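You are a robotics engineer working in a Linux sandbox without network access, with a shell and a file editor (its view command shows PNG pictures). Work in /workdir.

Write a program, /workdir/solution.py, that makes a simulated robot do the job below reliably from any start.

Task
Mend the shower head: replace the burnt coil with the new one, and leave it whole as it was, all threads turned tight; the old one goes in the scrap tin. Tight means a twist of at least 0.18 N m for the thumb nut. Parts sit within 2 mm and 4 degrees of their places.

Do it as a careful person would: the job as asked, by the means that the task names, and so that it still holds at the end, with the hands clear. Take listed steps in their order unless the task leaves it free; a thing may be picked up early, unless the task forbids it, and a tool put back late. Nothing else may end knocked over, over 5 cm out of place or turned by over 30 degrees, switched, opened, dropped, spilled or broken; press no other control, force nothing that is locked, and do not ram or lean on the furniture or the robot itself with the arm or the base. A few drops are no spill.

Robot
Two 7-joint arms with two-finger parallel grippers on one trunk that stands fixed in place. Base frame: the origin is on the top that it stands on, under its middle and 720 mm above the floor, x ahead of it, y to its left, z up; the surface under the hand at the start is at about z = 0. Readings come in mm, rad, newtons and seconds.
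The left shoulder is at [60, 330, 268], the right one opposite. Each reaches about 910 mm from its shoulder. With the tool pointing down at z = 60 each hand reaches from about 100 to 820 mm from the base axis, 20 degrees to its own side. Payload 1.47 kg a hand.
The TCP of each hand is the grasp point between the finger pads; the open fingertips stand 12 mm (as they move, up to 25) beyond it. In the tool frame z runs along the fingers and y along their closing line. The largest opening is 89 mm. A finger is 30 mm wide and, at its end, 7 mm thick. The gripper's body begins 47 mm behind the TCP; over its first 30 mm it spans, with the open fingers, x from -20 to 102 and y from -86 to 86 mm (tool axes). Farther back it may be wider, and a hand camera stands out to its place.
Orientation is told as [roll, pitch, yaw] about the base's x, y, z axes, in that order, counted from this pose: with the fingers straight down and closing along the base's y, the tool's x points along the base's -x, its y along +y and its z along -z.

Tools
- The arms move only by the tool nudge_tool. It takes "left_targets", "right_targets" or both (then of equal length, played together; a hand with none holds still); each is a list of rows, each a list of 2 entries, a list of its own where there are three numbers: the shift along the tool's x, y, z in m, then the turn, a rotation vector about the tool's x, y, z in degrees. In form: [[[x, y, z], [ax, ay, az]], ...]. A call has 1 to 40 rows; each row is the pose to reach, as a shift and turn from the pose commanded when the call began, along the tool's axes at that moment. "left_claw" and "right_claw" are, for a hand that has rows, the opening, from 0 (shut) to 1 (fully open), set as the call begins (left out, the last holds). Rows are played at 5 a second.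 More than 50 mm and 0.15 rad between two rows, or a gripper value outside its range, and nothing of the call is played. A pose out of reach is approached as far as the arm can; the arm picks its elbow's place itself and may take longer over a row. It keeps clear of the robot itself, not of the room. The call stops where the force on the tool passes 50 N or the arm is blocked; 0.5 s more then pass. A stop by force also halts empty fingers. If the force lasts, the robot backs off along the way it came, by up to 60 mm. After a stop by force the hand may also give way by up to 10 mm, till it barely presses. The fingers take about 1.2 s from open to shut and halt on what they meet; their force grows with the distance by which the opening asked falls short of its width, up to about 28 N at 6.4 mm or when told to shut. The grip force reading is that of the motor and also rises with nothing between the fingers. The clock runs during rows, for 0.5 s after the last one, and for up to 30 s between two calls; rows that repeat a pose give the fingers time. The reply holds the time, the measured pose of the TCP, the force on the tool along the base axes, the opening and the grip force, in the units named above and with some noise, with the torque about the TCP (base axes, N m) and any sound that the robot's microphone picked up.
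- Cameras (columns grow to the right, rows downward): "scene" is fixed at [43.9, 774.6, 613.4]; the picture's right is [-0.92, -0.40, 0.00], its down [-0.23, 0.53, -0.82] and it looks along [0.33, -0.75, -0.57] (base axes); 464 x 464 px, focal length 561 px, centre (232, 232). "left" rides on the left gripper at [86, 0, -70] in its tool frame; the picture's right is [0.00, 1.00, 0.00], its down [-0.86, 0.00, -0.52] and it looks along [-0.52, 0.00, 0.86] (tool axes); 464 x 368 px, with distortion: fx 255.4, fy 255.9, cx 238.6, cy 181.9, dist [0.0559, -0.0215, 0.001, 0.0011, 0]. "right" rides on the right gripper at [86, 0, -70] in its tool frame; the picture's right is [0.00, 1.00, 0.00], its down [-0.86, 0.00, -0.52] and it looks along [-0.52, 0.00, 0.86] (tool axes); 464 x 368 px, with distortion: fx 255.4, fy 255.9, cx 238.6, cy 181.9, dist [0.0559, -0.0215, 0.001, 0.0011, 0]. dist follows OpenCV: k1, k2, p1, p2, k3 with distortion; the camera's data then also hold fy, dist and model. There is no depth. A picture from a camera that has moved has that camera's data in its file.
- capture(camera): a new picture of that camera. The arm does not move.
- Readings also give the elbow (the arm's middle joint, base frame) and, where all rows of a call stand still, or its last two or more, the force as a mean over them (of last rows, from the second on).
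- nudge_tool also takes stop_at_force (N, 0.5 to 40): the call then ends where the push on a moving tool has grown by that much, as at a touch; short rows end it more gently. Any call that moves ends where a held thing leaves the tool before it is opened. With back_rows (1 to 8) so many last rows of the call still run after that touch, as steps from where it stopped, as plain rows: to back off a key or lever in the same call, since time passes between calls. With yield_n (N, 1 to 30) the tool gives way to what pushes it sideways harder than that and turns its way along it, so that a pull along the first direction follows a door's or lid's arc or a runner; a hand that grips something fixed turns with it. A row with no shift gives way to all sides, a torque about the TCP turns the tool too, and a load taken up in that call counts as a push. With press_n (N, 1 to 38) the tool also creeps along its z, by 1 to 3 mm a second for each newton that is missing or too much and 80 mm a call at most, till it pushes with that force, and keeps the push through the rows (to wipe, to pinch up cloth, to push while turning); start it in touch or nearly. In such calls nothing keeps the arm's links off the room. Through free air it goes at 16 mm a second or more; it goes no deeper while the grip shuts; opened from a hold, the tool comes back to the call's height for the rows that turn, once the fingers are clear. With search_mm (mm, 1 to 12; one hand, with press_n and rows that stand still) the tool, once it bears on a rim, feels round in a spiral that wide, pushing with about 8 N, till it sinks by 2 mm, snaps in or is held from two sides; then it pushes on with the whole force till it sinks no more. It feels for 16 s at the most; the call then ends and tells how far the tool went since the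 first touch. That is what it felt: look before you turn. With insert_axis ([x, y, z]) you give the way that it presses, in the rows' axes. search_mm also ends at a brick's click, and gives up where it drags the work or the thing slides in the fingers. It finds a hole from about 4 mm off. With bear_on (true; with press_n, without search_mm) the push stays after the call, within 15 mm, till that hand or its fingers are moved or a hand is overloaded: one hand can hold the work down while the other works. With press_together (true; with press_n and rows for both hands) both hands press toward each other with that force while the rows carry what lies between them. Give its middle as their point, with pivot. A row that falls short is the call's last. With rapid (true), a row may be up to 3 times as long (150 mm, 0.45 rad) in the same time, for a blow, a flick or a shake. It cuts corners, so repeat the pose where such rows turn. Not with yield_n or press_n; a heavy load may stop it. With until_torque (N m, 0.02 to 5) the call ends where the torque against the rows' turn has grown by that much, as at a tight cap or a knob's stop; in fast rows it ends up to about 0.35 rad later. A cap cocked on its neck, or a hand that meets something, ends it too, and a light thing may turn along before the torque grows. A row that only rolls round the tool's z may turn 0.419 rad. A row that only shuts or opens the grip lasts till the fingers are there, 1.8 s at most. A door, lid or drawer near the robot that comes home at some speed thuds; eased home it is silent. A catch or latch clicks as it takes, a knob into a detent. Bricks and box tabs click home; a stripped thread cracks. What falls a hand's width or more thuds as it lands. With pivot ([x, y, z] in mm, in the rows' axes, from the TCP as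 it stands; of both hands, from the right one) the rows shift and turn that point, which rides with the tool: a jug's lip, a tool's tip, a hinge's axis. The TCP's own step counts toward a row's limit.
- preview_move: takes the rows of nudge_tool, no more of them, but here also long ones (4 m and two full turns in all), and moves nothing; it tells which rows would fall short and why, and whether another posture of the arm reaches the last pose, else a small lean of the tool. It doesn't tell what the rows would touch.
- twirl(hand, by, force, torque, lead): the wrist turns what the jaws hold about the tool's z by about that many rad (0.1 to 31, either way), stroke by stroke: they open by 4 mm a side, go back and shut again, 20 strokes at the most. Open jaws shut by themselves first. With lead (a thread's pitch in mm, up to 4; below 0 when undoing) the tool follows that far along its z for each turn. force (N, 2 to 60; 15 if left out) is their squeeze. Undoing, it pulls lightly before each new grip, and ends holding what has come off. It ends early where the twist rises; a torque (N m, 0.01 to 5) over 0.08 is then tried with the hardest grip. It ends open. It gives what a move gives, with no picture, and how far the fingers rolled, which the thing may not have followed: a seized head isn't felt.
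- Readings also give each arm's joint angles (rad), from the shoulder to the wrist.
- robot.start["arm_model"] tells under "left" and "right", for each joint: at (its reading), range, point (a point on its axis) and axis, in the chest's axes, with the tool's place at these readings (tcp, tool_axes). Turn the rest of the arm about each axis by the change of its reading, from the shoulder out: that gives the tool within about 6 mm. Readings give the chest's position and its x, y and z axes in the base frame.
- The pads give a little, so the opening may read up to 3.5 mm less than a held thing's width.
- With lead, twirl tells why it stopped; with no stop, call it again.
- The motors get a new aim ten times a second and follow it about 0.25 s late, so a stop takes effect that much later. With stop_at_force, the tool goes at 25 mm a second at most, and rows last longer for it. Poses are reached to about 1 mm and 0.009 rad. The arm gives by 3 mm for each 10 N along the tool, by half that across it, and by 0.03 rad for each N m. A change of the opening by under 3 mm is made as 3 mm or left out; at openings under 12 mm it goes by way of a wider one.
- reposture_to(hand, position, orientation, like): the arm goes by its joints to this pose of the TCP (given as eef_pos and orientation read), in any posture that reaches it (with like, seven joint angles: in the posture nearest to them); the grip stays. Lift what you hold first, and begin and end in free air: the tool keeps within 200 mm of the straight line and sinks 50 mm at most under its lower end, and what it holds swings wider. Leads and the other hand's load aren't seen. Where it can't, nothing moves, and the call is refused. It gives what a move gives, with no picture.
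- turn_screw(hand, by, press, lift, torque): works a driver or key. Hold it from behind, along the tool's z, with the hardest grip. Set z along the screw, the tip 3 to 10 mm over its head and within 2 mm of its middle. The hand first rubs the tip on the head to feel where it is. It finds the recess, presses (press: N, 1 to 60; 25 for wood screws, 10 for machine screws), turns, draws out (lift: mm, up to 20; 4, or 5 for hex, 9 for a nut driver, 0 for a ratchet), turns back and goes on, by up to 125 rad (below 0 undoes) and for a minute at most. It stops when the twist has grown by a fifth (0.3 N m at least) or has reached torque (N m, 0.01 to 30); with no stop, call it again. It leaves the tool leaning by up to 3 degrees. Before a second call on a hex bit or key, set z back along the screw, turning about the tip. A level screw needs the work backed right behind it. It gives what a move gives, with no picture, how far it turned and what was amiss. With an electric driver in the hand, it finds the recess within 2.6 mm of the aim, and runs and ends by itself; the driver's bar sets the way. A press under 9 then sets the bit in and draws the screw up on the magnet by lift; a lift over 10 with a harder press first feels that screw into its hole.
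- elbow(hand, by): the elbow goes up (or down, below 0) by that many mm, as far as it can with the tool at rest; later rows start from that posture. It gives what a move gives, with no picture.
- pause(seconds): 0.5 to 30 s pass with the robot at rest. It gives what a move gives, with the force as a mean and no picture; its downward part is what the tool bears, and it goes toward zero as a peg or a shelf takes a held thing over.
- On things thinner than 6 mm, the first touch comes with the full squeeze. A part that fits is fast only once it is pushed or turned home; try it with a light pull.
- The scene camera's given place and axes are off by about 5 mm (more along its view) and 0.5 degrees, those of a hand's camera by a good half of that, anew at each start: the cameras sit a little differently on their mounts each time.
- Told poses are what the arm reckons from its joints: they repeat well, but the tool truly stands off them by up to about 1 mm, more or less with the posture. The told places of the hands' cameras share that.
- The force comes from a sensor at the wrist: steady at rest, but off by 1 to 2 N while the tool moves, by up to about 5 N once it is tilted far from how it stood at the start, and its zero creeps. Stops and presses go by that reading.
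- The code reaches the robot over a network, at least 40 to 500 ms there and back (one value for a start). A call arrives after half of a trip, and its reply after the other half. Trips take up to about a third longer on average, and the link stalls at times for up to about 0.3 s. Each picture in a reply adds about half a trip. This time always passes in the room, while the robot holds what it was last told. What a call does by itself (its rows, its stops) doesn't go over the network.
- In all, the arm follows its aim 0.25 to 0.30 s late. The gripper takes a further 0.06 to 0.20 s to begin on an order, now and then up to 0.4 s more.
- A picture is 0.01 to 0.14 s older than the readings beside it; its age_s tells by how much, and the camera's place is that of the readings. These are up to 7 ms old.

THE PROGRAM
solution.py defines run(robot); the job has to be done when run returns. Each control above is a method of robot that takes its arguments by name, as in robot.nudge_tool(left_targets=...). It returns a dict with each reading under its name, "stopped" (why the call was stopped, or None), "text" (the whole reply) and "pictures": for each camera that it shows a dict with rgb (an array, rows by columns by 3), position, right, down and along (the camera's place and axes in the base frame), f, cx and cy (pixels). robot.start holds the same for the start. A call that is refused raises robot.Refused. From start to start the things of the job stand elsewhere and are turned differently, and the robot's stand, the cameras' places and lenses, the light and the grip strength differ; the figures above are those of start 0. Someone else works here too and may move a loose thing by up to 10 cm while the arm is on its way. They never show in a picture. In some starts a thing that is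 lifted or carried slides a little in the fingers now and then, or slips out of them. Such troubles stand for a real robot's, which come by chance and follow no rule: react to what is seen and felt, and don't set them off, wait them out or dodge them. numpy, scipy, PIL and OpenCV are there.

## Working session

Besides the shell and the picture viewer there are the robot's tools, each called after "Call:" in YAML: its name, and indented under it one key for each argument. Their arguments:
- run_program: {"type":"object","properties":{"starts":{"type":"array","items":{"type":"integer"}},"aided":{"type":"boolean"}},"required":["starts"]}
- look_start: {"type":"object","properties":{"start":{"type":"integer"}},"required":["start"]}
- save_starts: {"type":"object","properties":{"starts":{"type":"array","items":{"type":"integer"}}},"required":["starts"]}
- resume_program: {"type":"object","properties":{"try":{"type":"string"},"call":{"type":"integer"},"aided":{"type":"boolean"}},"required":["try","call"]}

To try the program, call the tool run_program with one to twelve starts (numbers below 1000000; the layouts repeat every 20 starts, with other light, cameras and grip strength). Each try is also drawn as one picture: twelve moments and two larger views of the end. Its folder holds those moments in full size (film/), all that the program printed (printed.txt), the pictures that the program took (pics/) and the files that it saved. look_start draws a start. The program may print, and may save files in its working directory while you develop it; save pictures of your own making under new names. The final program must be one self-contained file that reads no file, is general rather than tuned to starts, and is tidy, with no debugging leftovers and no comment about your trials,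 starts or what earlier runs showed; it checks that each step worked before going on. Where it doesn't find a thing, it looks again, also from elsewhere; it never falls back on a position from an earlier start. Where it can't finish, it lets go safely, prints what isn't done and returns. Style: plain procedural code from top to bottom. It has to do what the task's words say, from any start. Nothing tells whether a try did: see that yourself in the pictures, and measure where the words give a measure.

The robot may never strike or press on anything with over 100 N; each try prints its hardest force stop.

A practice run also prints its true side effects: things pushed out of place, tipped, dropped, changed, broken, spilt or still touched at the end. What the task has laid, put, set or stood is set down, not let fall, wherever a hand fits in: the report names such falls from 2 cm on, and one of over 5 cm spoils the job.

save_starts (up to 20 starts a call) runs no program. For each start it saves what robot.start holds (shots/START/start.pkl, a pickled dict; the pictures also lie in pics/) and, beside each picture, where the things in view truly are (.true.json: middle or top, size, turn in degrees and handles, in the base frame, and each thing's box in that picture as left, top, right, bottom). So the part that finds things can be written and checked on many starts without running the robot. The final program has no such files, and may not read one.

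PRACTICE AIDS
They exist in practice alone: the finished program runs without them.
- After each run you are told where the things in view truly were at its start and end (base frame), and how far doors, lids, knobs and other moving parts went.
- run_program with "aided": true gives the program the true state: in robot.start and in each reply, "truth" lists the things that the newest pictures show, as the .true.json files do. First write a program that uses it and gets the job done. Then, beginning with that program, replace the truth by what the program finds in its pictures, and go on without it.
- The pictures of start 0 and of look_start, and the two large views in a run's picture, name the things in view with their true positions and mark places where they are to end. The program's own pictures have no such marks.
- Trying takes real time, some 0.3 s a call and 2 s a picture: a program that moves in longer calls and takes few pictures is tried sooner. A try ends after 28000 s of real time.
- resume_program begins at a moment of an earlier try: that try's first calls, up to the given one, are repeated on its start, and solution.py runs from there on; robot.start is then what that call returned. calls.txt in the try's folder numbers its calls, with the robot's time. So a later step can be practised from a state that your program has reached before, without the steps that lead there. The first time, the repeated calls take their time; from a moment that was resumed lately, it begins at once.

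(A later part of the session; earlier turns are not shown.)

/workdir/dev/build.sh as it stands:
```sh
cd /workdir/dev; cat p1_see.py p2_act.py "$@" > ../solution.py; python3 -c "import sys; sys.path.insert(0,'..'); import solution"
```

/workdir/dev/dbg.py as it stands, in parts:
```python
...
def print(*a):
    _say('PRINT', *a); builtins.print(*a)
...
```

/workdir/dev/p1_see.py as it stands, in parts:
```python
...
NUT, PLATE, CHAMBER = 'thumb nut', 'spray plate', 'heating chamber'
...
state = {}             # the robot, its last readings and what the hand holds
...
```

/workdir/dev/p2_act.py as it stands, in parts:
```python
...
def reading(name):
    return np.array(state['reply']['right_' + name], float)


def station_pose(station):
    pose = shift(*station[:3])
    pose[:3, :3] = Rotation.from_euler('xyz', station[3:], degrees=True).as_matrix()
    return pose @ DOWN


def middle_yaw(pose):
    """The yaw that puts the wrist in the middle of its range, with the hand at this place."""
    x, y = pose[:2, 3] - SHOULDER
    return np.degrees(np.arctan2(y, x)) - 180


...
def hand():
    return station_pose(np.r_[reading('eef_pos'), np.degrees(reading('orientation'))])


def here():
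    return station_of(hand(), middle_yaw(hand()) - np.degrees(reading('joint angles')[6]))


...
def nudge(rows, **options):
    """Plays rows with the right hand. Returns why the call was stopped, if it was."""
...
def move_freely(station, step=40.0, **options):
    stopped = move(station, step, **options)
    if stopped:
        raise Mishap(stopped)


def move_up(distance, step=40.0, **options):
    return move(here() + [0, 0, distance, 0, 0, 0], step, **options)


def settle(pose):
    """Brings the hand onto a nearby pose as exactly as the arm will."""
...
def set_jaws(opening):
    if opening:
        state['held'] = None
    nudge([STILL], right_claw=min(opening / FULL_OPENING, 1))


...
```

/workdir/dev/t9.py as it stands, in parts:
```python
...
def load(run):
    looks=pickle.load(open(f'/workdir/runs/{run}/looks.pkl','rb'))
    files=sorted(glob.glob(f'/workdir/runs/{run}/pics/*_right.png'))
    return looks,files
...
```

Call:
run_program:
  starts: [200,201,202,203,204,205,206,207,208,209,210,211]
  aided: false

```text
start 200: the program ran to its end; ended at 995 s after 424 calls; force stops 0; side effects: none; picture: runs/032_start200/film.png
truly, at the start (base frame, mm): spray plate middle [225.0, -110.0, 103.0], turned -90.0 degrees; new coil middle [195.0, 52.0, 27.0], turned -32.0 degrees; thumb nut middle [225.0, -110.0, 137.0], turned -90.0 degrees; scrap tin top [230.0, 295.0, 13.0], turned -90.0 degrees; shower head leaflet middle [563.0, 109.0, 133.0], turned -89.0 degrees; scrap tin middle [230.0, 295.0, 23.0], turned -90.0 degrees; shower head body middle [249.0, -140.0, 74.0], turned -90.0 degrees; shower repair board middle [285.0, 60.0, 5.0], turned -90.0 degrees
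truly, at the end (base frame, mm): spray plate middle [225.0, -109.0, 103.0], turned -85.0 degrees; thumb nut middle [225.0, -110.0, 137.0], turned 7.0 degrees; burnt coil middle [231.0, 296.0, 31.0], turned -88.0 degrees; scrap tin top [230.0, 295.0, 13.0], turned -90.0 degrees; shower head body middle [249.0, -140.0, 74.0], turned -90.0 degrees; shower repair board middle [285.0, 60.0, 5.0], turned -90.0 degrees; scrap tin middle [230.0, 295.0, 23.0], turned -90.0 degrees
trying again: the new coil slipped out of the fingers
trying again: the new coil slipped out of the fingers
The shower head is mended.

start 201: the program ran to its end; ended at 728 s after 303 calls; force stops 0; side effects: none; picture: runs/032_start201/film.png
truly, at the start (base frame, mm): spray plate middle [225.0, -160.0, 103.0], turned -90.0 degrees; new coil middle [196.0, 55.0, 27.0], turned -76.0 degrees; thumb nut middle [225.0, -160.0, 137.0], turned -90.0 degrees; scrap tin top [230.0, 245.0, 13.0], turned -90.0 degrees; shower head leaflet middle [564.0, 99.0, 133.0], turned -90.0 degrees; shower head body middle [249.0, -190.0, 74.0], turned -90.0 degrees; shower repair board middle [285.0, 10.0, 5.0], turned -90.0 degrees; scrap tin middle [230.0, 245.0, 23.0], turned -90.0 degrees
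truly, at the end (base frame, mm): spray plate middle [225.0, -160.0, 103.0], turned -90.0 degrees; thumb nut middle [225.0, -160.0, 137.0], turned 30.0 degrees; burnt coil middle [229.0, 245.0, 31.0], turned -88.0 degrees; shower head body middle [249.0, -190.0, 74.0], turned -90.0 degrees; shower repair board middle [285.0, 10.0, 5.0], turned -90.0 degrees
The shower head is mended.

start 202: the program ran to its end; ended at 877 s after 439 calls; force stops 0; side effects: none; picture: runs/032_start202/film.png
truly, at the start (base frame, mm): spray plate middle [225.0, -160.0, 103.0], turned -90.0 degrees; new coil middle [114.0, 33.0, 17.0], turned -71.0 degrees; thumb nut middle [225.0, -160.0, 137.0], turned -90.0 degrees; scrap tin top [230.0, 245.0, 13.0], turned -90.0 degrees; shower head leaflet middle [545.0, -32.0, 133.0], turned -92.0 degrees; shower repair board middle [285.0, 10.0, 5.0], turned -90.0 degrees; scrap tin middle [230.0, 245.0, 23.0], turned -90.0 degrees; shower head body middle [249.0, -190.0, 74.0], turned -90.0 degrees
truly, at the end (base frame, mm): spray plate middle [224.0, -160.0, 103.0], turned -89.0 degrees; thumb nut middle [225.0, -160.0, 137.0], turned 34.0 degrees; burnt coil middle [230.0, 246.0, 31.0], turned -88.0 degrees; scrap tin top [230.0, 245.0, 13.0], turned -90.0 degrees; shower head body middle [249.0, -190.0, 74.0], turned -90.0 degrees; shower repair board middle [285.0, 10.0, 5.0], turned -90.0 degrees; shower head leaflet middle [545.0, -32.0, 133.0], turned -92.0 degrees
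trying again: the new coil slipped out of the fingers
trying again: the new coil slipped out of the fingers
trying again: the spray plate slipped out of the fingers
The shower head is mended.

start 203: the program ran to its end; ended at 706 s after 314 calls; force stops 0; side effects: none; picture: runs/032_start203/film.png
truly, at the start (base frame, mm): spray plate middle [225.0, -160.0, 103.0], turned -90.0 degrees; new coil middle [227.0, -18.0, 27.0], turned 77.0 degrees; thumb nut middle [225.0, -160.0, 137.0], turned -90.0 degrees; scrap tin top [230.0, 245.0, 13.0], turned -90.0 degrees; shower head leaflet middle [557.0, 117.0, 133.0], turned -91.0 degrees; shower repair board middle [285.0, 10.0, 5.0], turned -90.0 degrees; shower head body middle [249.0, -190.0, 74.0], turned -90.0 degrees; yellow t-shirt middle [285.0, -532.0, 38.0], its own corners (two of the hem, then the upper outer ends) [[287.0, -605.0, 1.0], [277.0, -544.0, 1.0], [371.0, -477.0, 1.0], [205.0, -586.0, 1.0]], the middle of its top edge [287.0, -452.0, 12.0], 18% lying open; scrap tin middle [230.0, 245.0, 23.0], turned -90.0 degrees
truly, at the end (base frame, mm): spray plate middle [226.0, -159.0, 103.0], turned -91.0 degrees; thumb nut middle [225.0, -160.0, 137.0], turned 34.0 degrees; burnt coil middle [231.0, 247.0, 31.0], turned -88.0 degrees; scrap tin top [230.0, 245.0, 13.0], turned -90.0 degrees; shower head body middle [249.0, -190.0, 74.0], turned -90.0 degrees; shower repair board middle [285.0, 10.0, 5.0], turned -90.0 degrees
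trying again: the spray plate slipped out of the fingers
The shower head is mended.

start 204: the program ran to its end; ended at 798 s after 317 calls; force stops 0; side effects: none; picture: runs/032_start204/film.png
truly, at the start (base frame, mm): spray plate middle [275.0, -160.0, 103.0], turned -90.0 degrees; new coil middle [190.0, -23.0, 24.0], turned 31.0 degrees; thumb nut middle [275.0, -160.0, 137.0], turned -90.0 degrees; scrap tin top [280.0, 245.0, 13.0], turned -90.0 degrees; shower head body middle [299.0, -190.0, 74.0], turned -90.0 degrees; shower head leaflet middle [608.0, 18.0, 133.0], turned -88.0 degrees; shower repair board middle [335.0, 10.0, 5.0], turned -90.0 degrees; scrap tin middle [280.0, 245.0, 23.0], turned -90.0 degrees; yellow t-shirt middle [335.0, -532.0, 38.0], its own corners (two of the hem, then the upper outer ends) [[337.0, -605.0, 1.0], [327.0, -544.0, 1.0], [421.0, -477.0, 1.0], [255.0, -586.0, 1.0]], the middle of its top edge [337.0, -452.0, 12.0], 18% lying open
truly, at the end (base frame, mm): spray plate middle [275.0, -160.0, 103.0], turned -90.0 degrees; thumb nut middle [275.0, -160.0, 137.0], turned 35.0 degrees; burnt coil middle [281.0, 246.0, 31.0], turned -88.0 degrees; scrap tin top [280.0, 245.0, 13.0], turned -90.0 degrees; shower head body middle [299.0, -190.0, 74.0], turned -90.0 degrees; shower repair board middle [335.0, 10.0, 5.0], turned -90.0 degrees; shower head leaflet middle [608.0, 18.0, 133.0], turned -88.0 degrees
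The shower head is mended.

start 205: the program ran to its end; ended at 683 s after 315 calls; force stops 0; side effects: none; picture: runs/032_start205/film.png
truly, at the start (base frame, mm): spray plate middle [225.0, -160.0, 103.0], turned -90.0 degrees; new coil middle [224.0, 24.0, 27.0], turned -54.0 degrees; thumb nut middle [225.0, -160.0, 137.0], turned -90.0 degrees; scrap tin top [230.0, 245.0, 13.0], turned -90.0 degrees; shower head leaflet middle [559.0, -63.0, 133.0], turned -92.0 degrees; shower head body middle [249.0, -190.0, 74.0], turned -90.0 degrees
truly, at the end (base frame, mm): spray plate middle [225.0, -160.0, 103.0], turned -86.0 degrees; thumb nut middle [225.0, -160.0, 137.0], turned 34.0 degrees; burnt coil middle [230.0, 246.0, 31.0], turned -88.0 degrees; scrap tin top [230.0, 245.0, 13.0], turned -90.0 degrees; shower head body middle [249.0, -190.0, 74.0], turned -90.0 degrees; shower repair board middle [285.0, 10.0, 5.0], turned -90.0 degrees; shower head leaflet middle [559.0, -63.0, 133.0], turned -92.0 degrees
trying again: the heating chamber is not where it was
The shower head is mended.

start 206: the program ran to its end; ended at 755 s after 297 calls; force stops 0; side effects: none; picture: runs/032_start206/film.png
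truly, at the start (base frame, mm): spray plate middle [225.0, -160.0, 103.0], turned -90.0 degrees; new coil middle [169.0, 118.0, 27.0], turned 137.0 degrees; thumb nut middle [225.0, -160.0, 137.0], turned -90.0 degrees; scrap tin top [230.0, 245.0, 13.0], turned -90.0 degrees; shower head leaflet middle [554.0, -17.0, 133.0], turned -87.0 degrees; shower repair board middle [285.0, 10.0, 5.0], turned -90.0 degrees; shower head body middle [249.0, -190.0, 74.0], turned -90.0 degrees; scrap tin middle [230.0, 245.0, 23.0], turned -90.0 degrees
truly, at the end (base frame, mm): spray plate middle [224.0, -159.0, 103.0], turned -91.0 degrees; thumb nut middle [225.0, -160.0, 137.0], turned 48.0 degrees; shower head body middle [249.0, -190.0, 74.0], turned -90.0 degrees; shower repair board middle [285.0, 10.0, 5.0], turned -90.0 degrees; shower head leaflet middle [554.0, -17.0, 133.0], turned -87.0 degrees
The shower head is mended.

start 207: the program ran to its end; ended at 713 s after 292 calls; force stops 0; side effects: none; picture: runs/032_start207/film.png
truly, at the start (base frame, mm): spray plate middle [225.0, -160.0, 103.0], turned -90.0 degrees; new coil middle [165.0, -23.0, 27.0], turned 7.0 degrees; thumb nut middle [225.0, -160.0, 137.0], turned -90.0 degrees; scrap tin top [230.0, 245.0, 13.0], turned -90.0 degrees; shower head body middle [249.0, -190.0, 74.0], turned -90.0 degrees; shower repair board middle [285.0, 10.0, 5.0], turned -90.0 degrees; shower head leaflet middle [574.0, 10.0, 133.0], turned -91.0 degrees
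truly, at the end (base frame, mm): spray plate middle [225.0, -160.0, 103.0], turned -90.0 degrees; thumb nut middle [225.0, -160.0, 137.0], turned 25.0 degrees; burnt coil middle [231.0, 245.0, 31.0], turned -88.0 degrees; scrap tin top [230.0, 245.0, 13.0], turned -90.0 degrees; shower head body middle [249.0, -190.0, 74.0], turned -90.0 degrees; shower repair board middle [285.0, 10.0, 5.0], turned -90.0 degrees; shower head leaflet middle [574.0, 10.0, 133.0], turned -91.0 degrees
The shower head is mended.

start 208: the program ran to its end; ended at 809 s after 348 calls; force stops 0; side effects: none; picture: runs/032_start208/film.png
truly, at the start (base frame, mm): spray plate middle [225.0, -110.0, 103.0], turned -90.0 degrees; new coil middle [228.0, 50.0, 27.0], turned -175.0 degrees; thumb nut middle [225.0, -110.0, 137.0], turned -90.0 degrees; scrap tin top [255.0, 272.0, 13.0], turned -79.0 degrees; shower head body middle [249.0, -140.0, 74.0], turned -90.0 degrees; shower head leaflet middle [551.0, 56.0, 133.0], turned -88.0 degrees; shower repair board middle [285.0, 60.0, 5.0], turned -90.0 degrees; scrap tin middle [255.0, 272.0, 23.0], turned -79.0 degrees
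truly, at the end (base frame, mm): spray plate middle [225.0, -111.0, 103.0], turned -87.0 degrees; new coil middle [225.0, -110.0, 87.0], turned -90.0 degrees; thumb nut middle [225.0, -110.0, 137.0], turned 28.0 degrees; burnt coil middle [255.0, 272.0, 31.0], turned -88.0 degrees; scrap tin top [255.0, 272.0, 13.0], turned -79.0 degrees; shower head body middle [249.0, -140.0, 74.0], turned -90.0 degrees; shower repair board middle [285.0, 60.0, 5.0], turned -90.0 degrees; shower head leaflet middle [551.0, 56.0, 133.0], turned -88.0 degrees
trying again: the spray plate is not where it was
trying again: the spray plate slipped out of the fingers
The shower head is mended.

start 209: the program ran to its end; ended at 704 s after 295 calls; force stops 0; side effects: none; picture: runs/032_start209/film.png
truly, at the start (base frame, mm): spray plate middle [225.0, -160.0, 103.0], turned -90.0 degrees; new coil middle [207.0, -35.0, 27.0], turned 23.0 degrees; thumb nut middle [225.0, -160.0, 137.0], turned -90.0 degrees; scrap tin top [230.0, 245.0, 13.0], turned -90.0 degrees; shower head leaflet middle [552.0, -71.0, 133.0], turned -85.0 degrees; shower head body middle [249.0, -190.0, 74.0], turned -90.0 degrees; yellow t-shirt middle [285.0, -532.0, 38.0], its own corners (two of the hem, then the upper outer ends) [[287.0, -605.0, 1.0], [277.0, -544.0, 1.0], [371.0, -477.0, 1.0], [205.0, -586.0, 1.0]], the middle of its top edge [287.0, -452.0, 12.0], 18% lying open; shower repair board middle [285.0, 10.0, 5.0], turned -90.0 degrees
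truly, at the end (base frame, mm): spray plate middle [225.0, -161.0, 103.0], turned -89.0 degrees; thumb nut middle [225.0, -160.0, 137.0], turned 39.0 degrees; burnt coil middle [230.0, 246.0, 31.0], turned -88.0 degrees; scrap tin top [230.0, 245.0, 13.0], turned -90.0 degrees; shower head body middle [249.0, -190.0, 74.0], turned -90.0 degrees; shower repair board middle [285.0, 10.0, 5.0], turned -90.0 degrees; shower head leaflet middle [552.0, -71.0, 133.0], turned -85.0 degrees
The shower head is mended.

start 210: the program ran to its end; ended at 777 s after 352 calls; force stops 0; side effects: none; picture: runs/032_start210/film.png
truly, at the start (base frame, mm): spray plate middle [275.0, -210.0, 103.0], turned -90.0 degrees; new coil middle [169.0, 82.0, 16.0], turned -117.0 degrees; thumb nut middle [275.0, -210.0, 137.0], turned -90.0 degrees; scrap tin top [241.0, 180.0, 13.0], turned -81.0 degrees; shower head leaflet middle [606.0, -26.0, 133.0], turned -87.0 degrees; shower repair board middle [335.0, -40.0, 5.0], turned -90.0 degrees; scrap tin middle [241.0, 180.0, 23.0], turned -81.0 degrees; shower head body middle [299.0, -240.0, 74.0], turned -90.0 degrees
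truly, at the end (base frame, mm): spray plate middle [275.0, -210.0, 103.0], turned -90.0 degrees; thumb nut middle [275.0, -210.0, 137.0], turned 29.0 degrees; burnt coil middle [242.0, 181.0, 31.0], turned -88.0 degrees; scrap tin top [241.0, 180.0, 13.0], turned -81.0 degrees; shower head body middle [299.0, -240.0, 74.0], turned -90.0 degrees; shower repair board middle [335.0, -40.0, 5.0], turned -90.0 degrees; shower head leaflet middle [606.0, -26.0, 133.0], turned -87.0 degrees
The shower head is mended.

start 211: the program ran to its end; ended at 969 s after 328 calls; force stops 0; side effects: none; picture: runs/032_start211/film.png
truly, at the start (base frame, mm): spray plate middle [225.0, -160.0, 103.0], turned -90.0 degrees; new coil middle [191.0, 96.0, 27.0], turned 132.0 degrees; thumb nut middle [225.0, -160.0, 137.0], turned -90.0 degrees; scrap tin top [230.0, 245.0, 13.0], turned -90.0 degrees; shower head leaflet middle [562.0, -22.0, 133.0], turned -86.0 degrees; shower head body middle [249.0, -190.0, 74.0], turned -90.0 degrees; shower repair board middle [285.0, 10.0, 5.0], turned -90.0 degrees; scrap tin middle [230.0, 245.0, 23.0], turned -90.0 degrees
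truly, at the end (base frame, mm): spray plate middle [225.0, -160.0, 103.0], turned -93.0 degrees; thumb nut middle [225.0, -160.0, 137.0], turned 3.0 degrees; burnt coil middle [229.0, 246.0, 31.0], turned -89.0 degrees; scrap tin top [230.0, 245.0, 13.0], turned -90.0 degrees; shower head body middle [249.0, -190.0, 74.0], turned -90.0 degrees; shower repair board middle [285.0, 10.0, 5.0], turned -90.0 degrees; shower head leaflet middle [562.0, -22.0, 133.0], turned -86.0 degrees
trying again: the spray plate is not where it was
The shower head is mended.
```

View /workdir/runs/032_start208/film.png

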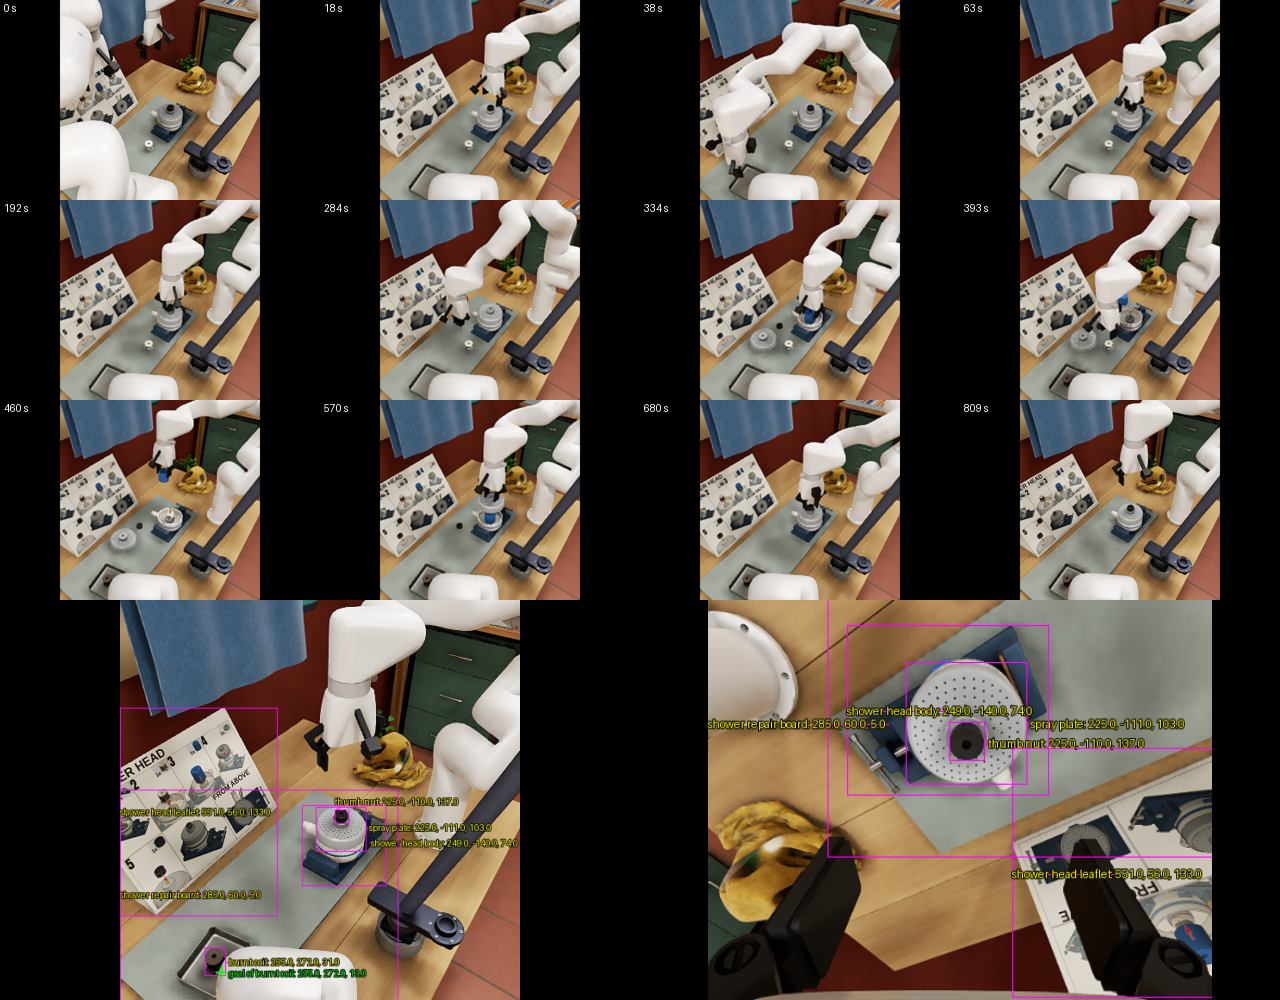

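View /workdir/runs/032_start206/film.png

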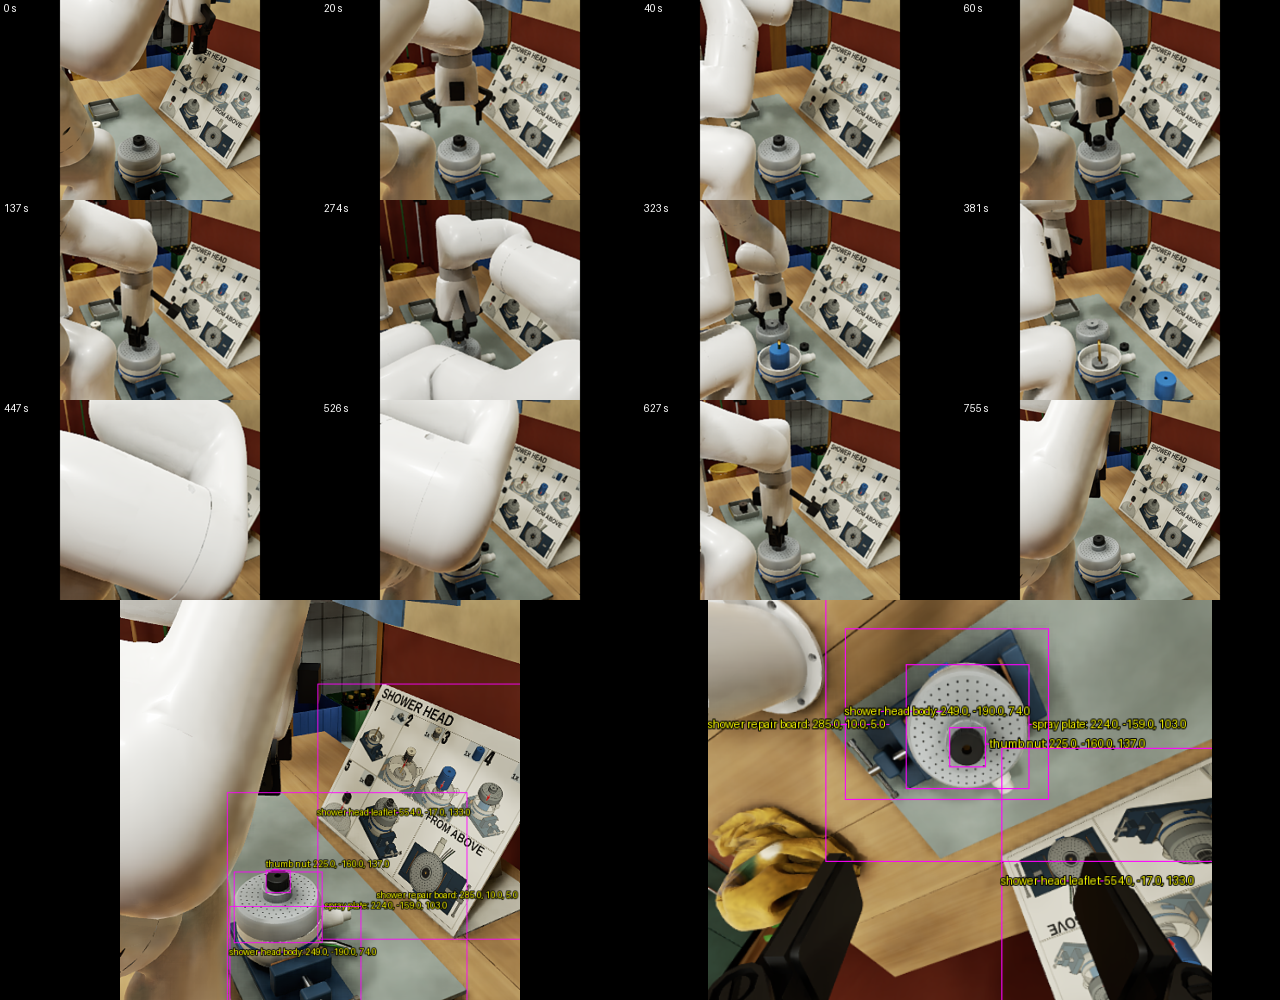

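```bash
cd /workdir; md5sum solution.py dev/clean_v32.py; ls runs/032_start208 runs/032_start208/film; ls runs/032_start208/pics | wc -l; cut -c1-260 runs/032_start208/printed.txt | head -20; tail -5 runs/032_start208/calls.txt | cut -c1-250; cat dev/mont.py
```

```text
f4b19003f945944ca9304cb0f9891dfb  solution.py
f4b19003f945944ca9304cb0f9891dfb  dev/clean_v32.py
runs/032_start208:
calls.txt
film
film.png
pics
printed.txt
solution.py

runs/032_start208/film:
00_0s.png
01_18s.png
02_38s.png
03_63s.png
04_192s.png
05_284s.png
06_334s.png
07_393s.png
08_460s.png
09_570s.png
10_680s.png
11_809s.png
164
trying again: the spray plate is not where it was
trying again: the spray plate slipped out of the fingers
The shower head is mended.
344 804.3 s capture
345 804.8 s preview_move
346 807.4 s nudge_tool
347 807.7 s capture
348 809.3 s nudge_tool
import sys,cv2,numpy as np,glob
def mont(files,out,cols=2,scale=2.0,crop=None):
    ims=[]
    for f in files:
        im=cv2.imread(f)
        if crop: im=im[crop[1]:crop[3],crop[0]:crop[2]]
        im=cv2.resize(im,None,fx=scale,fy=scale,interpolation=cv2.INTER_CUBIC)
        cv2.putText(im,'/'.join(f.split('/')[-3::2]),(4,16),0,0.5,(0,255,255),1)
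        ims.append(im)
    h=max(i.shape[0] for i in ims); w=max(i.shape[1] for i in ims)
    ims=[cv2.copyMakeBorder(i,0,h-i.shape[0],0,w-i.shape[1],0) for i in ims]
    while len(ims)%cols: ims.append(np.zeros_like(ims[0]))
    cv2.imwrite(out,np.vstack([np.hstack(ims[i:i+cols]) for i in range(0,len(ims),cols)]))
if __name__=='__main__':
    out,cols,scale=sys.argv[1],int(sys.argv[2]),float(sys.argv[3])
    a=sys.argv[4:]; crop=None
    if a[0].startswith('c='): crop=[int(v) for v in a[0][2:].split(',')]; a=a[1:]
    mont(a,out,cols,scale,crop)
```

```bash
cd /workdir; ls runs/032_start200/pics | sed -n 1,12p; cat runs/032_start200/pics/$(ls runs/032_start200/pics | grep json | tail -1) | cut -c1-600; echo; cat > dev/audit.py <<'E'
import sys,glob,json,cv2,numpy as np,os
HEAD={0:(225,-110),8:(225,-110),4:(275,-160),10:(275,-210)}
def tcp(j):
    r,d,a=(np.array(j[k]) for k in('right','down','along'))
    x=-0.86*d-0.52*a; z=-0.52*d+0.86*a
    return np.array(j['position'])-86*x+70*z
rows=[]
for run in sys.argv[2:]:
    pics=[]
    for f in sorted(glob.glob(run+'/pics/*_right.png'),key=lambda f:int(os.path.basename(f).split('_')[0])):
        pics.append((f,tcp(json.load(open(f[:-4]+'.json')))))
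    head=pics[-1][1]
    over=[f for f,p in pics[8:] if np.linalg.norm(p-head)<4]
    over=over[::2]
    ty=max(p[1] for f,p in pics[14:] if p[2]<135)
    tin=[f for f,p in pics[14:] if p[2]<135 and p[1]>ty-12][-1]
    print(run,len(over),[os.path.basename(f)[:3] for f in over],os.path.basename(tin))
    ims=[]
    for f in [tin]+over[-6:]:
        im=cv2.imread(f)[30:250,120:350] if f!=tin else cv2.imread(f)[40:260,120:350]
        im=cv2.resize(im,(184,176),interpolation=cv2.INTER_AREA)
        cv2.putText(im,run.split('start')[1]+':'+os.path.basename(f)[:3],(2,12),0,0.4,(0,255,255),1); ims.append(im)
    while len(ims)<7: ims.append(np.zeros_like(ims[0]))
    rows.append(np.hstack(ims))
cv2.imwrite(sys.argv[1],np.vstack(rows))
E
python3 dev/audit.py pics/a1.png runs/032_start20[0-5]; python3 dev/audit.py pics/a2.png runs/032_start20[6-9] runs/032_start21[01]
```

```text
000_left.json
000_left.png
000_right.json
000_right.png
000_scene.json
000_scene.png
005_right.json
005_right.png
008_right.json
008_right.png
012_right.json
012_right.png
{"position": [151.5, -67.1, 260.4], "right": [0.4981, 0.8671, 0.005], "down": [0.7439, -0.4303, 0.5113], "along": [0.4455, -0.251, -0.8594], "f": 255.4, "cx": 238.6, "cy": 181.9, "fy": 255.9, "dist": [0.0559, -0.0215, 0.001, 0.0011, 0], "model": "radial", "age_s": 0.047}

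runs/032_start200 5 ['145', '340', '373', '411', '458'] 167_right.png
runs/032_start201 5 ['146', '205', '244', '276', '332'] 171_right.png
runs/032_start202 5 ['311', '326', '358', '427', '480'] 238_right.png
runs/032_start203 5 ['148', '201', '233', '291', '339'] 172_right.png
runs/032_start204 5 ['169', '222', '258', '298', '350'] 190_right.png
runs/032_start205 5 ['144', '205', '257', '295', '341'] 167_right.png
runs/032_start206 5 ['141', '203', '240', '277', '325'] 167_right.png
runs/032_start207 5 ['183', '201', '241', '274', '322'] 164_right.png
runs/032_start208 5 ['144', '206', '243', '324', '378'] 168_right.png
runs/032_start209 5 ['147', '201', '235', '266', '323'] 170_right.png
runs/032_start210 5 ['211', '269', '303', '335', '388'] 234_right.png
runs/032_start211 5 ['145', '200', '243', '297', '360'] 172_right.png
```

View /workdir/pics/a1.png

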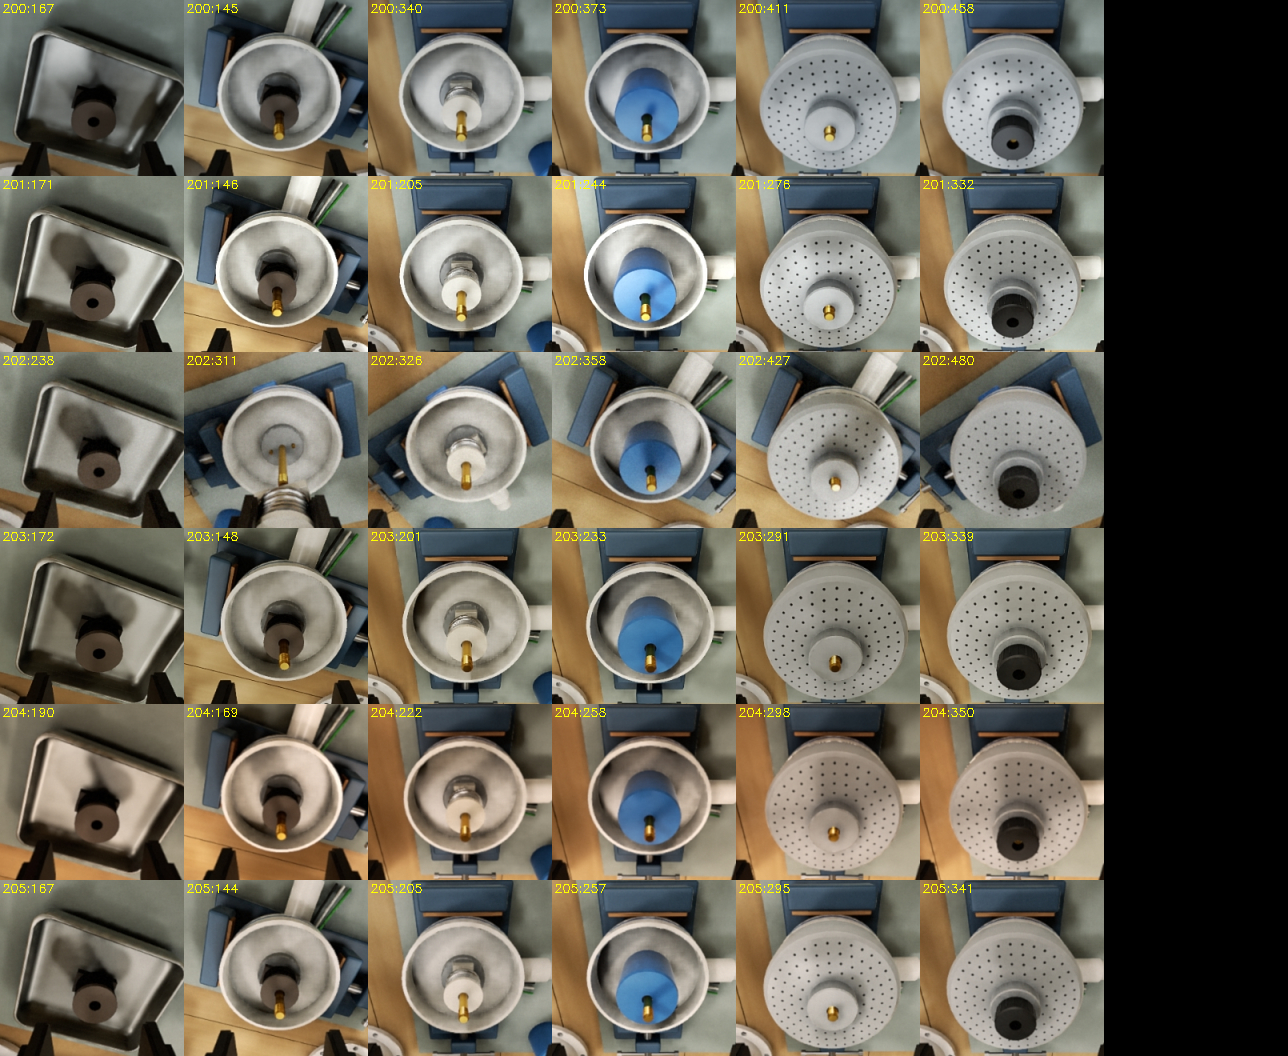

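View /workdir/pics/a2.png

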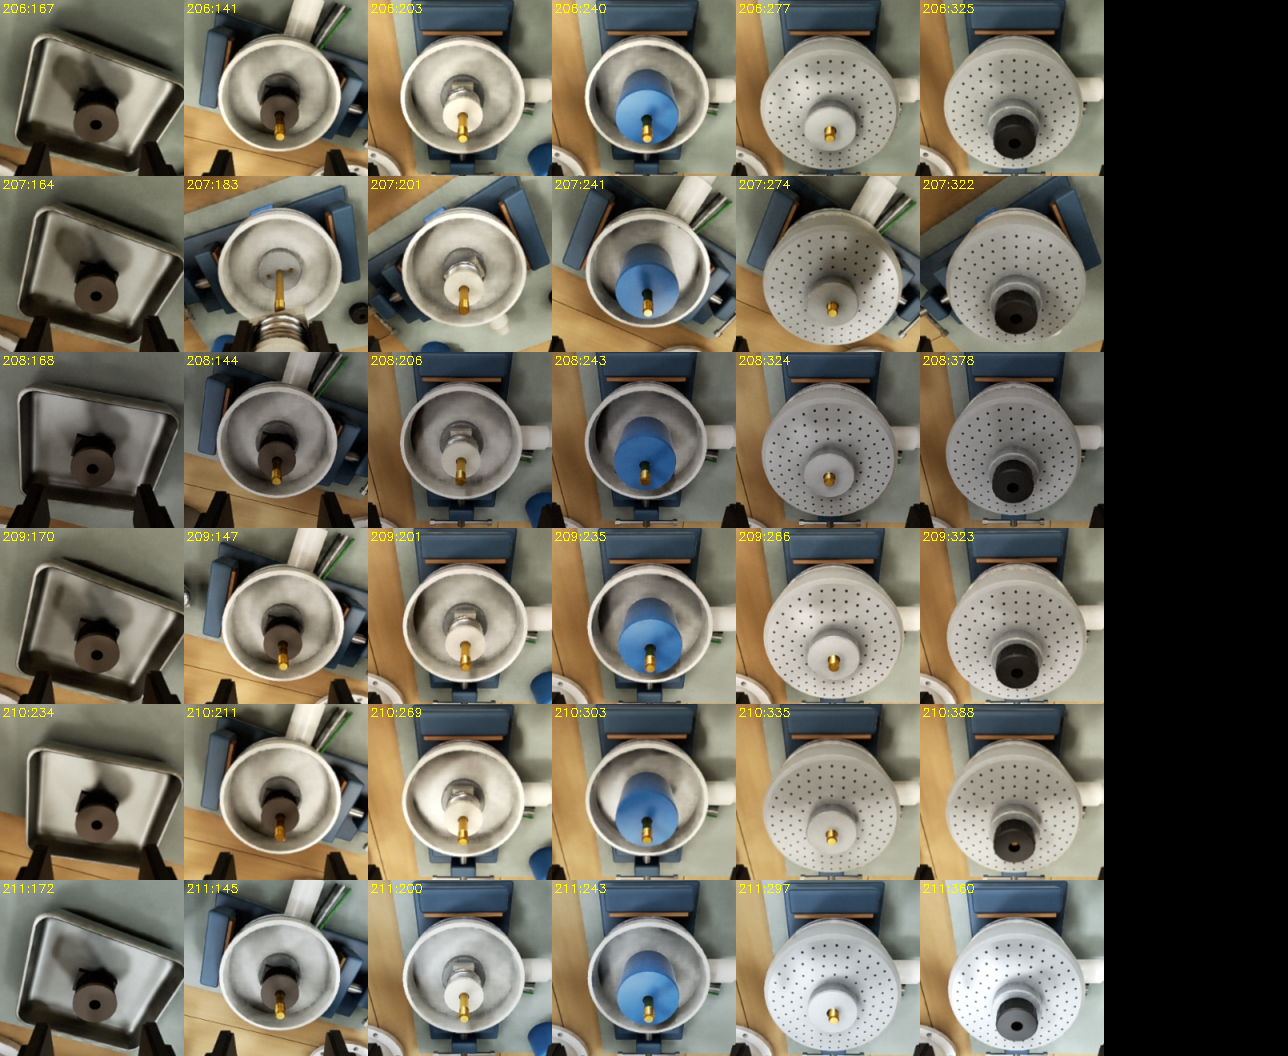

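```bash
cd /workdir/dev; cat > e8.py <<'E'


def run(robot):
    state.update(robot=robot, reply=robot.start, held=None, snapped=False, taken=[], blocked=[])
    def nut():
        return [(t['centre'], t['yaw']) for t in robot.capture(camera='right').get('truth', []) if t['name'] == NUT and 'yaw' in t]
    top = here(); top[5] = middle_yaw(hand())
    move_freely(top); move_freely(np.r_[top[:2], 157.5, top[3:]], 20); settle(station_pose(np.r_[top[:2], 157.5, top[3:]]))
    set_jaws(0)
    state['reply'] = robot.pause(seconds=1)
    zero, yaw0 = reading('ft_torque')[2], here()[5]
    print('gripped', reading('opening'), reading('ft_torque'), nut())
    for way, n in ((1, 6), (-1, 16)):
        for k in range(n):
            nudge([[[0, 0, 0], [0, 0, 1.0 * way]]] * 4)
            twist = reading('ft_torque')[2] - zero
            print('tighten' if way > 0 else 'loosen ', 'hand yaw %.1f' % (here()[5] - yaw0), 'twist %.2f' % twist, nut() if k % 2 or way > 0 else '')
            if way > 0 and abs(twist) > 0.26:
                break
    set_jaws(60); move_up(60)
E
bash build.sh e8.py; tail -1 ../runs/032_start206/calls.txt; tail -1 ../runs/032_start211/calls.txt
```

```text
297 754.9 s nudge_tool
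328 968.9 s nudge_tool
```

Call:
resume_program:
  try: "032_start206"
  call: 297
  aided: true

```text
start 206: the program ran to its end; ended at 813 s after 46 calls; force stops 0; side effects: none; picture: runs/033_start206/film.png
truly, at the start (base frame, mm): spray plate middle [225.0, -160.0, 103.0], turned -90.0 degrees; new coil middle [169.0, 118.0, 27.0], turned 137.0 degrees; thumb nut middle [225.0, -160.0, 137.0], turned -90.0 degrees; scrap tin top [230.0, 245.0, 13.0], turned -90.0 degrees; shower head leaflet middle [554.0, -17.0, 133.0], turned -87.0 degrees; shower repair board middle [285.0, 10.0, 5.0], turned -90.0 degrees; shower head body middle [249.0, -190.0, 74.0], turned -90.0 degrees; scrap tin middle [230.0, 245.0, 23.0], turned -90.0 degrees
truly, at the end (base frame, mm): spray plate middle [224.0, -159.0, 103.0], turned -90.0 degrees; thumb nut middle [225.0, -160.0, 137.0], turned 49.0 degrees; burnt coil middle [231.0, 245.0, 31.0], turned -88.0 degrees; scrap tin top [230.0, 245.0, 13.0], turned -90.0 degrees; shower head body middle [249.0, -190.0, 74.0], turned -90.0 degrees; shower repair board middle [285.0, 10.0, 5.0], turned -90.0 degrees; shower head leaflet middle [554.0, -17.0, 133.0], turned -87.0 degrees; yellow t-shirt middle [285.0, -532.0, 38.0], its own corners (two of the hem, then the upper outer ends) [[287.0, -605.0, 1.0], [277.0, -544.0, 1.0], [371.0, -477.0, 1.0], [205.0, -586.0, 1.0]], the middle of its top edge [287.0, -452.0, 12.0], 18% lying open
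gripped 29.9 [ 0.05  0.   -0.02] [([225.0, -160.0, 137.0], 48.0)]
tighten hand yaw -0.6 twist 0.18 [([225.0, -160.0, 137.0], 48.0)]
tighten hand yaw -1.5 twist -0.01 [([225.0, -160.0, 137.0], 48.0)]
tighten hand yaw -2.3 twist 0.10 [([225.0, -160.0, 137.0], 48.0)]
tighten hand yaw -3.5 twist 0.24 [([225.0, -160.0, 137.0], 48.0)]
tighten hand yaw -4.5 twist 0.12 [([225.0, -160.0, 137.0], 48.0)]
tighten hand yaw -5.6 twist 0.14 [([225.0, -160.0, 137.0], 48.0)]
loosen  hand yaw -5.6 twist -0.21 
loosen  hand yaw -4.7 twist -0.24 [([225.0, -160.0, 137.0], 48.0)]
loosen  hand yaw -3.5 twist -0.17 
loosen  hand yaw -2.5 twist -0.24 [([225.0, -160.0, 137.0], 48.0)]
loosen  hand yaw -1.3 twist -0.17 
loosen  hand yaw -0.5 twist -0.35 [([225.0, -160.0, 137.0], 48.0)]
loosen  hand yaw 0.8 twist -0.17 
loosen  hand yaw 1.5 twist -0.32 [([225.0, -160.0, 137.0], 49.0)]
loosen  hand yaw 2.8 twist -0.19 
loosen  hand yaw 3.6 twist -0.04 [([225.0, -160.0, 137.0], 49.0)]
loosen  hand yaw 4.8 twist -0.22 
loosen  hand yaw 5.5 twist -0.01 [([225.0, -160.0, 137.0], 49.0)]
loosen  hand yaw 6.9 twist -0.25 
loosen  hand yaw 7.7 twist -0.16 [([225.0, -160.0, 137.0], 49.0)]
loosen  hand yaw 8.7 twist -0.21 
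loosen  hand yaw 9.7 twist -0.12 [([225.0, -160.0, 137.0], 49.0)]
```

Call:
resume_program:
  try: "032_start211"
  call: 328
  aided: true

```text
start 211: the program ran to its end; ended at 1023 s after 33 calls; force stops 0; side effects: none; picture: runs/034_start211/film.png
truly, at the start (base frame, mm): spray plate middle [225.0, -160.0, 103.0], turned -90.0 degrees; new coil middle [191.0, 96.0, 27.0], turned 132.0 degrees; thumb nut middle [225.0, -160.0, 137.0], turned -90.0 degrees; scrap tin top [230.0, 245.0, 13.0], turned -90.0 degrees; shower head leaflet middle [562.0, -22.0, 133.0], turned -86.0 degrees; shower head body middle [249.0, -190.0, 74.0], turned -90.0 degrees; shower repair board middle [285.0, 10.0, 5.0], turned -90.0 degrees; scrap tin middle [230.0, 245.0, 23.0], turned -90.0 degrees
truly, at the end (base frame, mm): spray plate middle [225.0, -160.0, 103.0], turned -93.0 degrees; thumb nut middle [225.0, -160.0, 137.0], turned 13.0 degrees; shower head body middle [249.0, -190.0, 74.0], turned -90.0 degrees; shower repair board middle [285.0, 10.0, 5.0], turned -90.0 degrees; shower head leaflet middle [562.0, -22.0, 133.0], turned -86.0 degrees; yellow t-shirt middle [285.0, -532.0, 38.0], its own corners (two of the hem, then the upper outer ends) [[287.0, -605.0, 1.0], [277.0, -544.0, 1.0], [371.0, -477.0, 1.0], [205.0, -586.0, 1.0]], the middle of its top edge [287.0, -452.0, 12.0], 18% lying open
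gripped 29.2 [-0.21 -0.16  0.01] [([225.0, -160.0, 137.0], 3.0)]
tighten hand yaw -0.3 twist 0.32 [([225.0, -160.0, 137.0], 3.0)]
loosen  hand yaw -0.3 twist -0.19 
loosen  hand yaw 0.3 twist -0.06 [([225.0, -160.0, 137.0], 3.0)]
loosen  hand yaw 1.6 twist -0.38 
loosen  hand yaw 2.3 twist -0.25 [([225.0, -160.0, 137.0], 3.0)]
loosen  hand yaw 3.3 twist -0.37 
loosen  hand yaw 4.5 twist -0.30 [([225.0, -160.0, 137.0], 4.0)]
loosen  hand yaw 5.3 twist -0.10 
loosen  hand yaw 6.5 twist -0.37 [([225.0, -160.0, 137.0], 5.0)]
loosen  hand yaw 7.5 twist -0.35 
loosen  hand yaw 8.4 twist -0.26 [([225.0, -160.0, 137.0], 7.0)]
loosen  hand yaw 9.8 twist -0.18 
loosen  hand yaw 10.7 twist -0.30 [([225.0, -160.0, 137.0], 9.0)]
loosen  hand yaw 11.7 twist -0.13 
loosen  hand yaw 12.6 twist 0.08 [([225.0, -160.0, 137.0], 11.0)]
loosen  hand yaw 13.7 twist 0.08 
loosen  hand yaw 14.8 twist -0.07 [([225.0, -160.0, 137.0], 13.0)]
```

```bash
cd /workdir; cp dev/clean_v32.py solution.py; md5sum solution.py runs/032_start200/solution.py
```

```text
f4b19003f945944ca9304cb0f9891dfb  solution.py
f4b19003f945944ca9304cb0f9891dfb  runs/032_start200/solution.py
```

```bash
cd /workdir; md5sum solution.py; for r in runs/028_start82 runs/028_start86 runs/028_start99; do echo $r; grep -n "twirl" $r/log.txt | tail -6 | cut -c1-420; done; grep -n "twirl" runs/032_start206/calls.txt | tail -8; grep -n "twirl" runs/032_start211/calls.txt | tail -12
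```

```text
f4b19003f945944ca9304cb0f9891dfb  solution.py
runs/028_start82
175:333  683.1    . twirl {'by': 12.5, 'torque': 0.3} [224.8, -160.1, 158.3] F [-0.2, -0.4, -0.3] op 44.6  ['fingers rolled: 12.497']
176:333  726.4   twirl 1 = 
177:339  735.1    . twirl {'by': 12.5, 'torque': 0.3} [224.9, -160.1, 159.0] F [0.4, -0.5, -0.3] op 44.3 the twist at the wrist rose to the torque asked for ['fingers rolled: 0.349']
178:339  748.3   twirl 1 = the twist at the wrist rose to the torque asked for
179:341  749.7    . twirl {'by': 12.5, 'torque': 0.3} [225.0, -160.2, 159.4] F [0.0, -0.3, -0.2] op 44.3 the twist at the wrist rose to the torque asked for ['fingers rolled: 0.017']
180:341  762.2   twirl 1 = the twist at the wrist rose to the torque asked for
runs/028_start86
221:404  723.5    . twirl {'by': 12.5, 'torque': 0.3} [225.1, -159.3, 156.7] F [0.3, 0.0, 0.4] op 44.3  ['fingers rolled: 12.497']
222:404  766.6   twirl 1 = 
223:407  772.6    . twirl {'by': 12.5, 'torque': 0.3} [225.1, -159.6, 158.7] F [0.4, 0.4, 0.4] op 44.3 the twist at the wrist rose to the torque asked for ['fingers rolled: 1.972']
224:407  788.9   twirl 1 = the twist at the wrist rose to the torque asked for
225:409  791.5    . twirl {'by': 12.5, 'torque': 0.3} [224.8, -159.4, 158.9] F [0.7, 0.4, 0.3] op 44.3 the twist at the wrist rose to the torque asked for ['fingers rolled: 0.017']
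226:409  804.2   twirl 1 = the twist at the wrist rose to the torque asked for
runs/028_start99
189:335  675.7    . twirl {'by': 12.5, 'torque': 0.3} [224.5, -160.1, 158.9] F [-0.6, 0.0, -0.2] op 44.8  ['fingers rolled: 12.497']
190:335  719.6   twirl 1 = 
191:338  725.8    . twirl {'by': 12.5, 'torque': 0.3} [225.1, -159.7, 159.3] F [-0.7, 0.1, -0.2] op 44.4 the twist at the wrist rose to the torque asked for ['fingers rolled: 1.885']
192:338  742.6   twirl 1 = the twist at the wrist rose to the torque asked for
193:340  745.3    . twirl {'by': 12.5, 'torque': 0.3} [224.9, -160.0, 159.1] F [-0.6, 0.2, -0.6] op 45.2 the twist at the wrist rose to the torque asked for ['fingers rolled: 0.017']
194:340  758.8   twirl 1 = the twist at the wrist rose to the torque asked for
46:46 130.0 s twirl
53:53 195.5 s twirl
56:56 256.2 s twirl
59:59 273.7 s twirl
280:280 627.3 s twirl
283:283 677.7 s twirl
286:286 725.7 s twirl
289:289 746.5 s twirl
51:51 146.8 s twirl
54:54 208.2 s twirl
57:57 269.2 s twirl
61:61 288.6 s twirl
303:303 761.5 s twirl
308:308 833.7 s twirl
310:310 902.7 s twirl
316:316 940.6 s twirl
320:320 958.0 s twirl
```

```bash
cd /workdir; for r in runs/032_start2*; do echo $r $(grep twirl $r/calls.txt | awk '{printf "%s:%s ", $1, $2}'); done; ls dev/e*.py; grep -l "ft_torque" dev/*.py
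```

```text
runs/032_start200 46:129.2 49:191.5 53:254.4 56:272.4 407:856.1 411:909.1 414:967.6 416:984.0
runs/032_start201 46:122.3 52:184.5 59:247.4 62:264.4 278:574.8 284:628.1 290:683.9 293:706.6 295:720.2
runs/032_start202 104:186.5 107:246.6 110:306.9 114:324.9 421:750.7 425:802.3 428:849.8 431:869.4
runs/032_start203 46:119.2 49:178.1 52:237.2 59:257.3 295:580.0 298:630.4 303:679.0 306:698.5
runs/032_start204 72:172.3 75:232.5 78:294.4 81:311.9 297:667.4 303:720.0 306:768.0 309:788.4
runs/032_start205 50:110.8 53:169.9 56:228.7 59:245.4 297:558.5 300:609.1 304:656.6 307:676.1
runs/032_start206 46:130.0 53:195.5 56:256.2 59:273.7 280:627.3 283:677.7 286:725.7 289:746.5
runs/032_start207 50:125.7 53:186.0 56:246.3 59:263.5 275:585.5 278:636.5 281:685.2 284:705.5
runs/032_start208 50:131.8 53:192.0 56:252.2 59:269.6 331:680.4 334:730.6 337:779.8 340:800.5
runs/032_start209 46:116.9 50:176.9 53:236.0 56:253.0 277:578.0 281:629.6 284:676.6 287:696.2
runs/032_start210 99:194.3 106:258.3 109:318.0 112:335.0 335:651.9 338:701.8 341:748.8 344:769.5
runs/032_start211 51:146.8 54:208.2 57:269.2 61:288.6 303:761.5 308:833.7 310:902.7 316:940.6 320:958.0
dev/e1.py
dev/e2.py
dev/e3.py
dev/e4.py
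dev/e5.py
dev/e6.py
dev/e7.py
dev/e8.py
dev/ed.py
dev/e3.py
dev/e8.py
dev/lib0.py
dev/res.py
```

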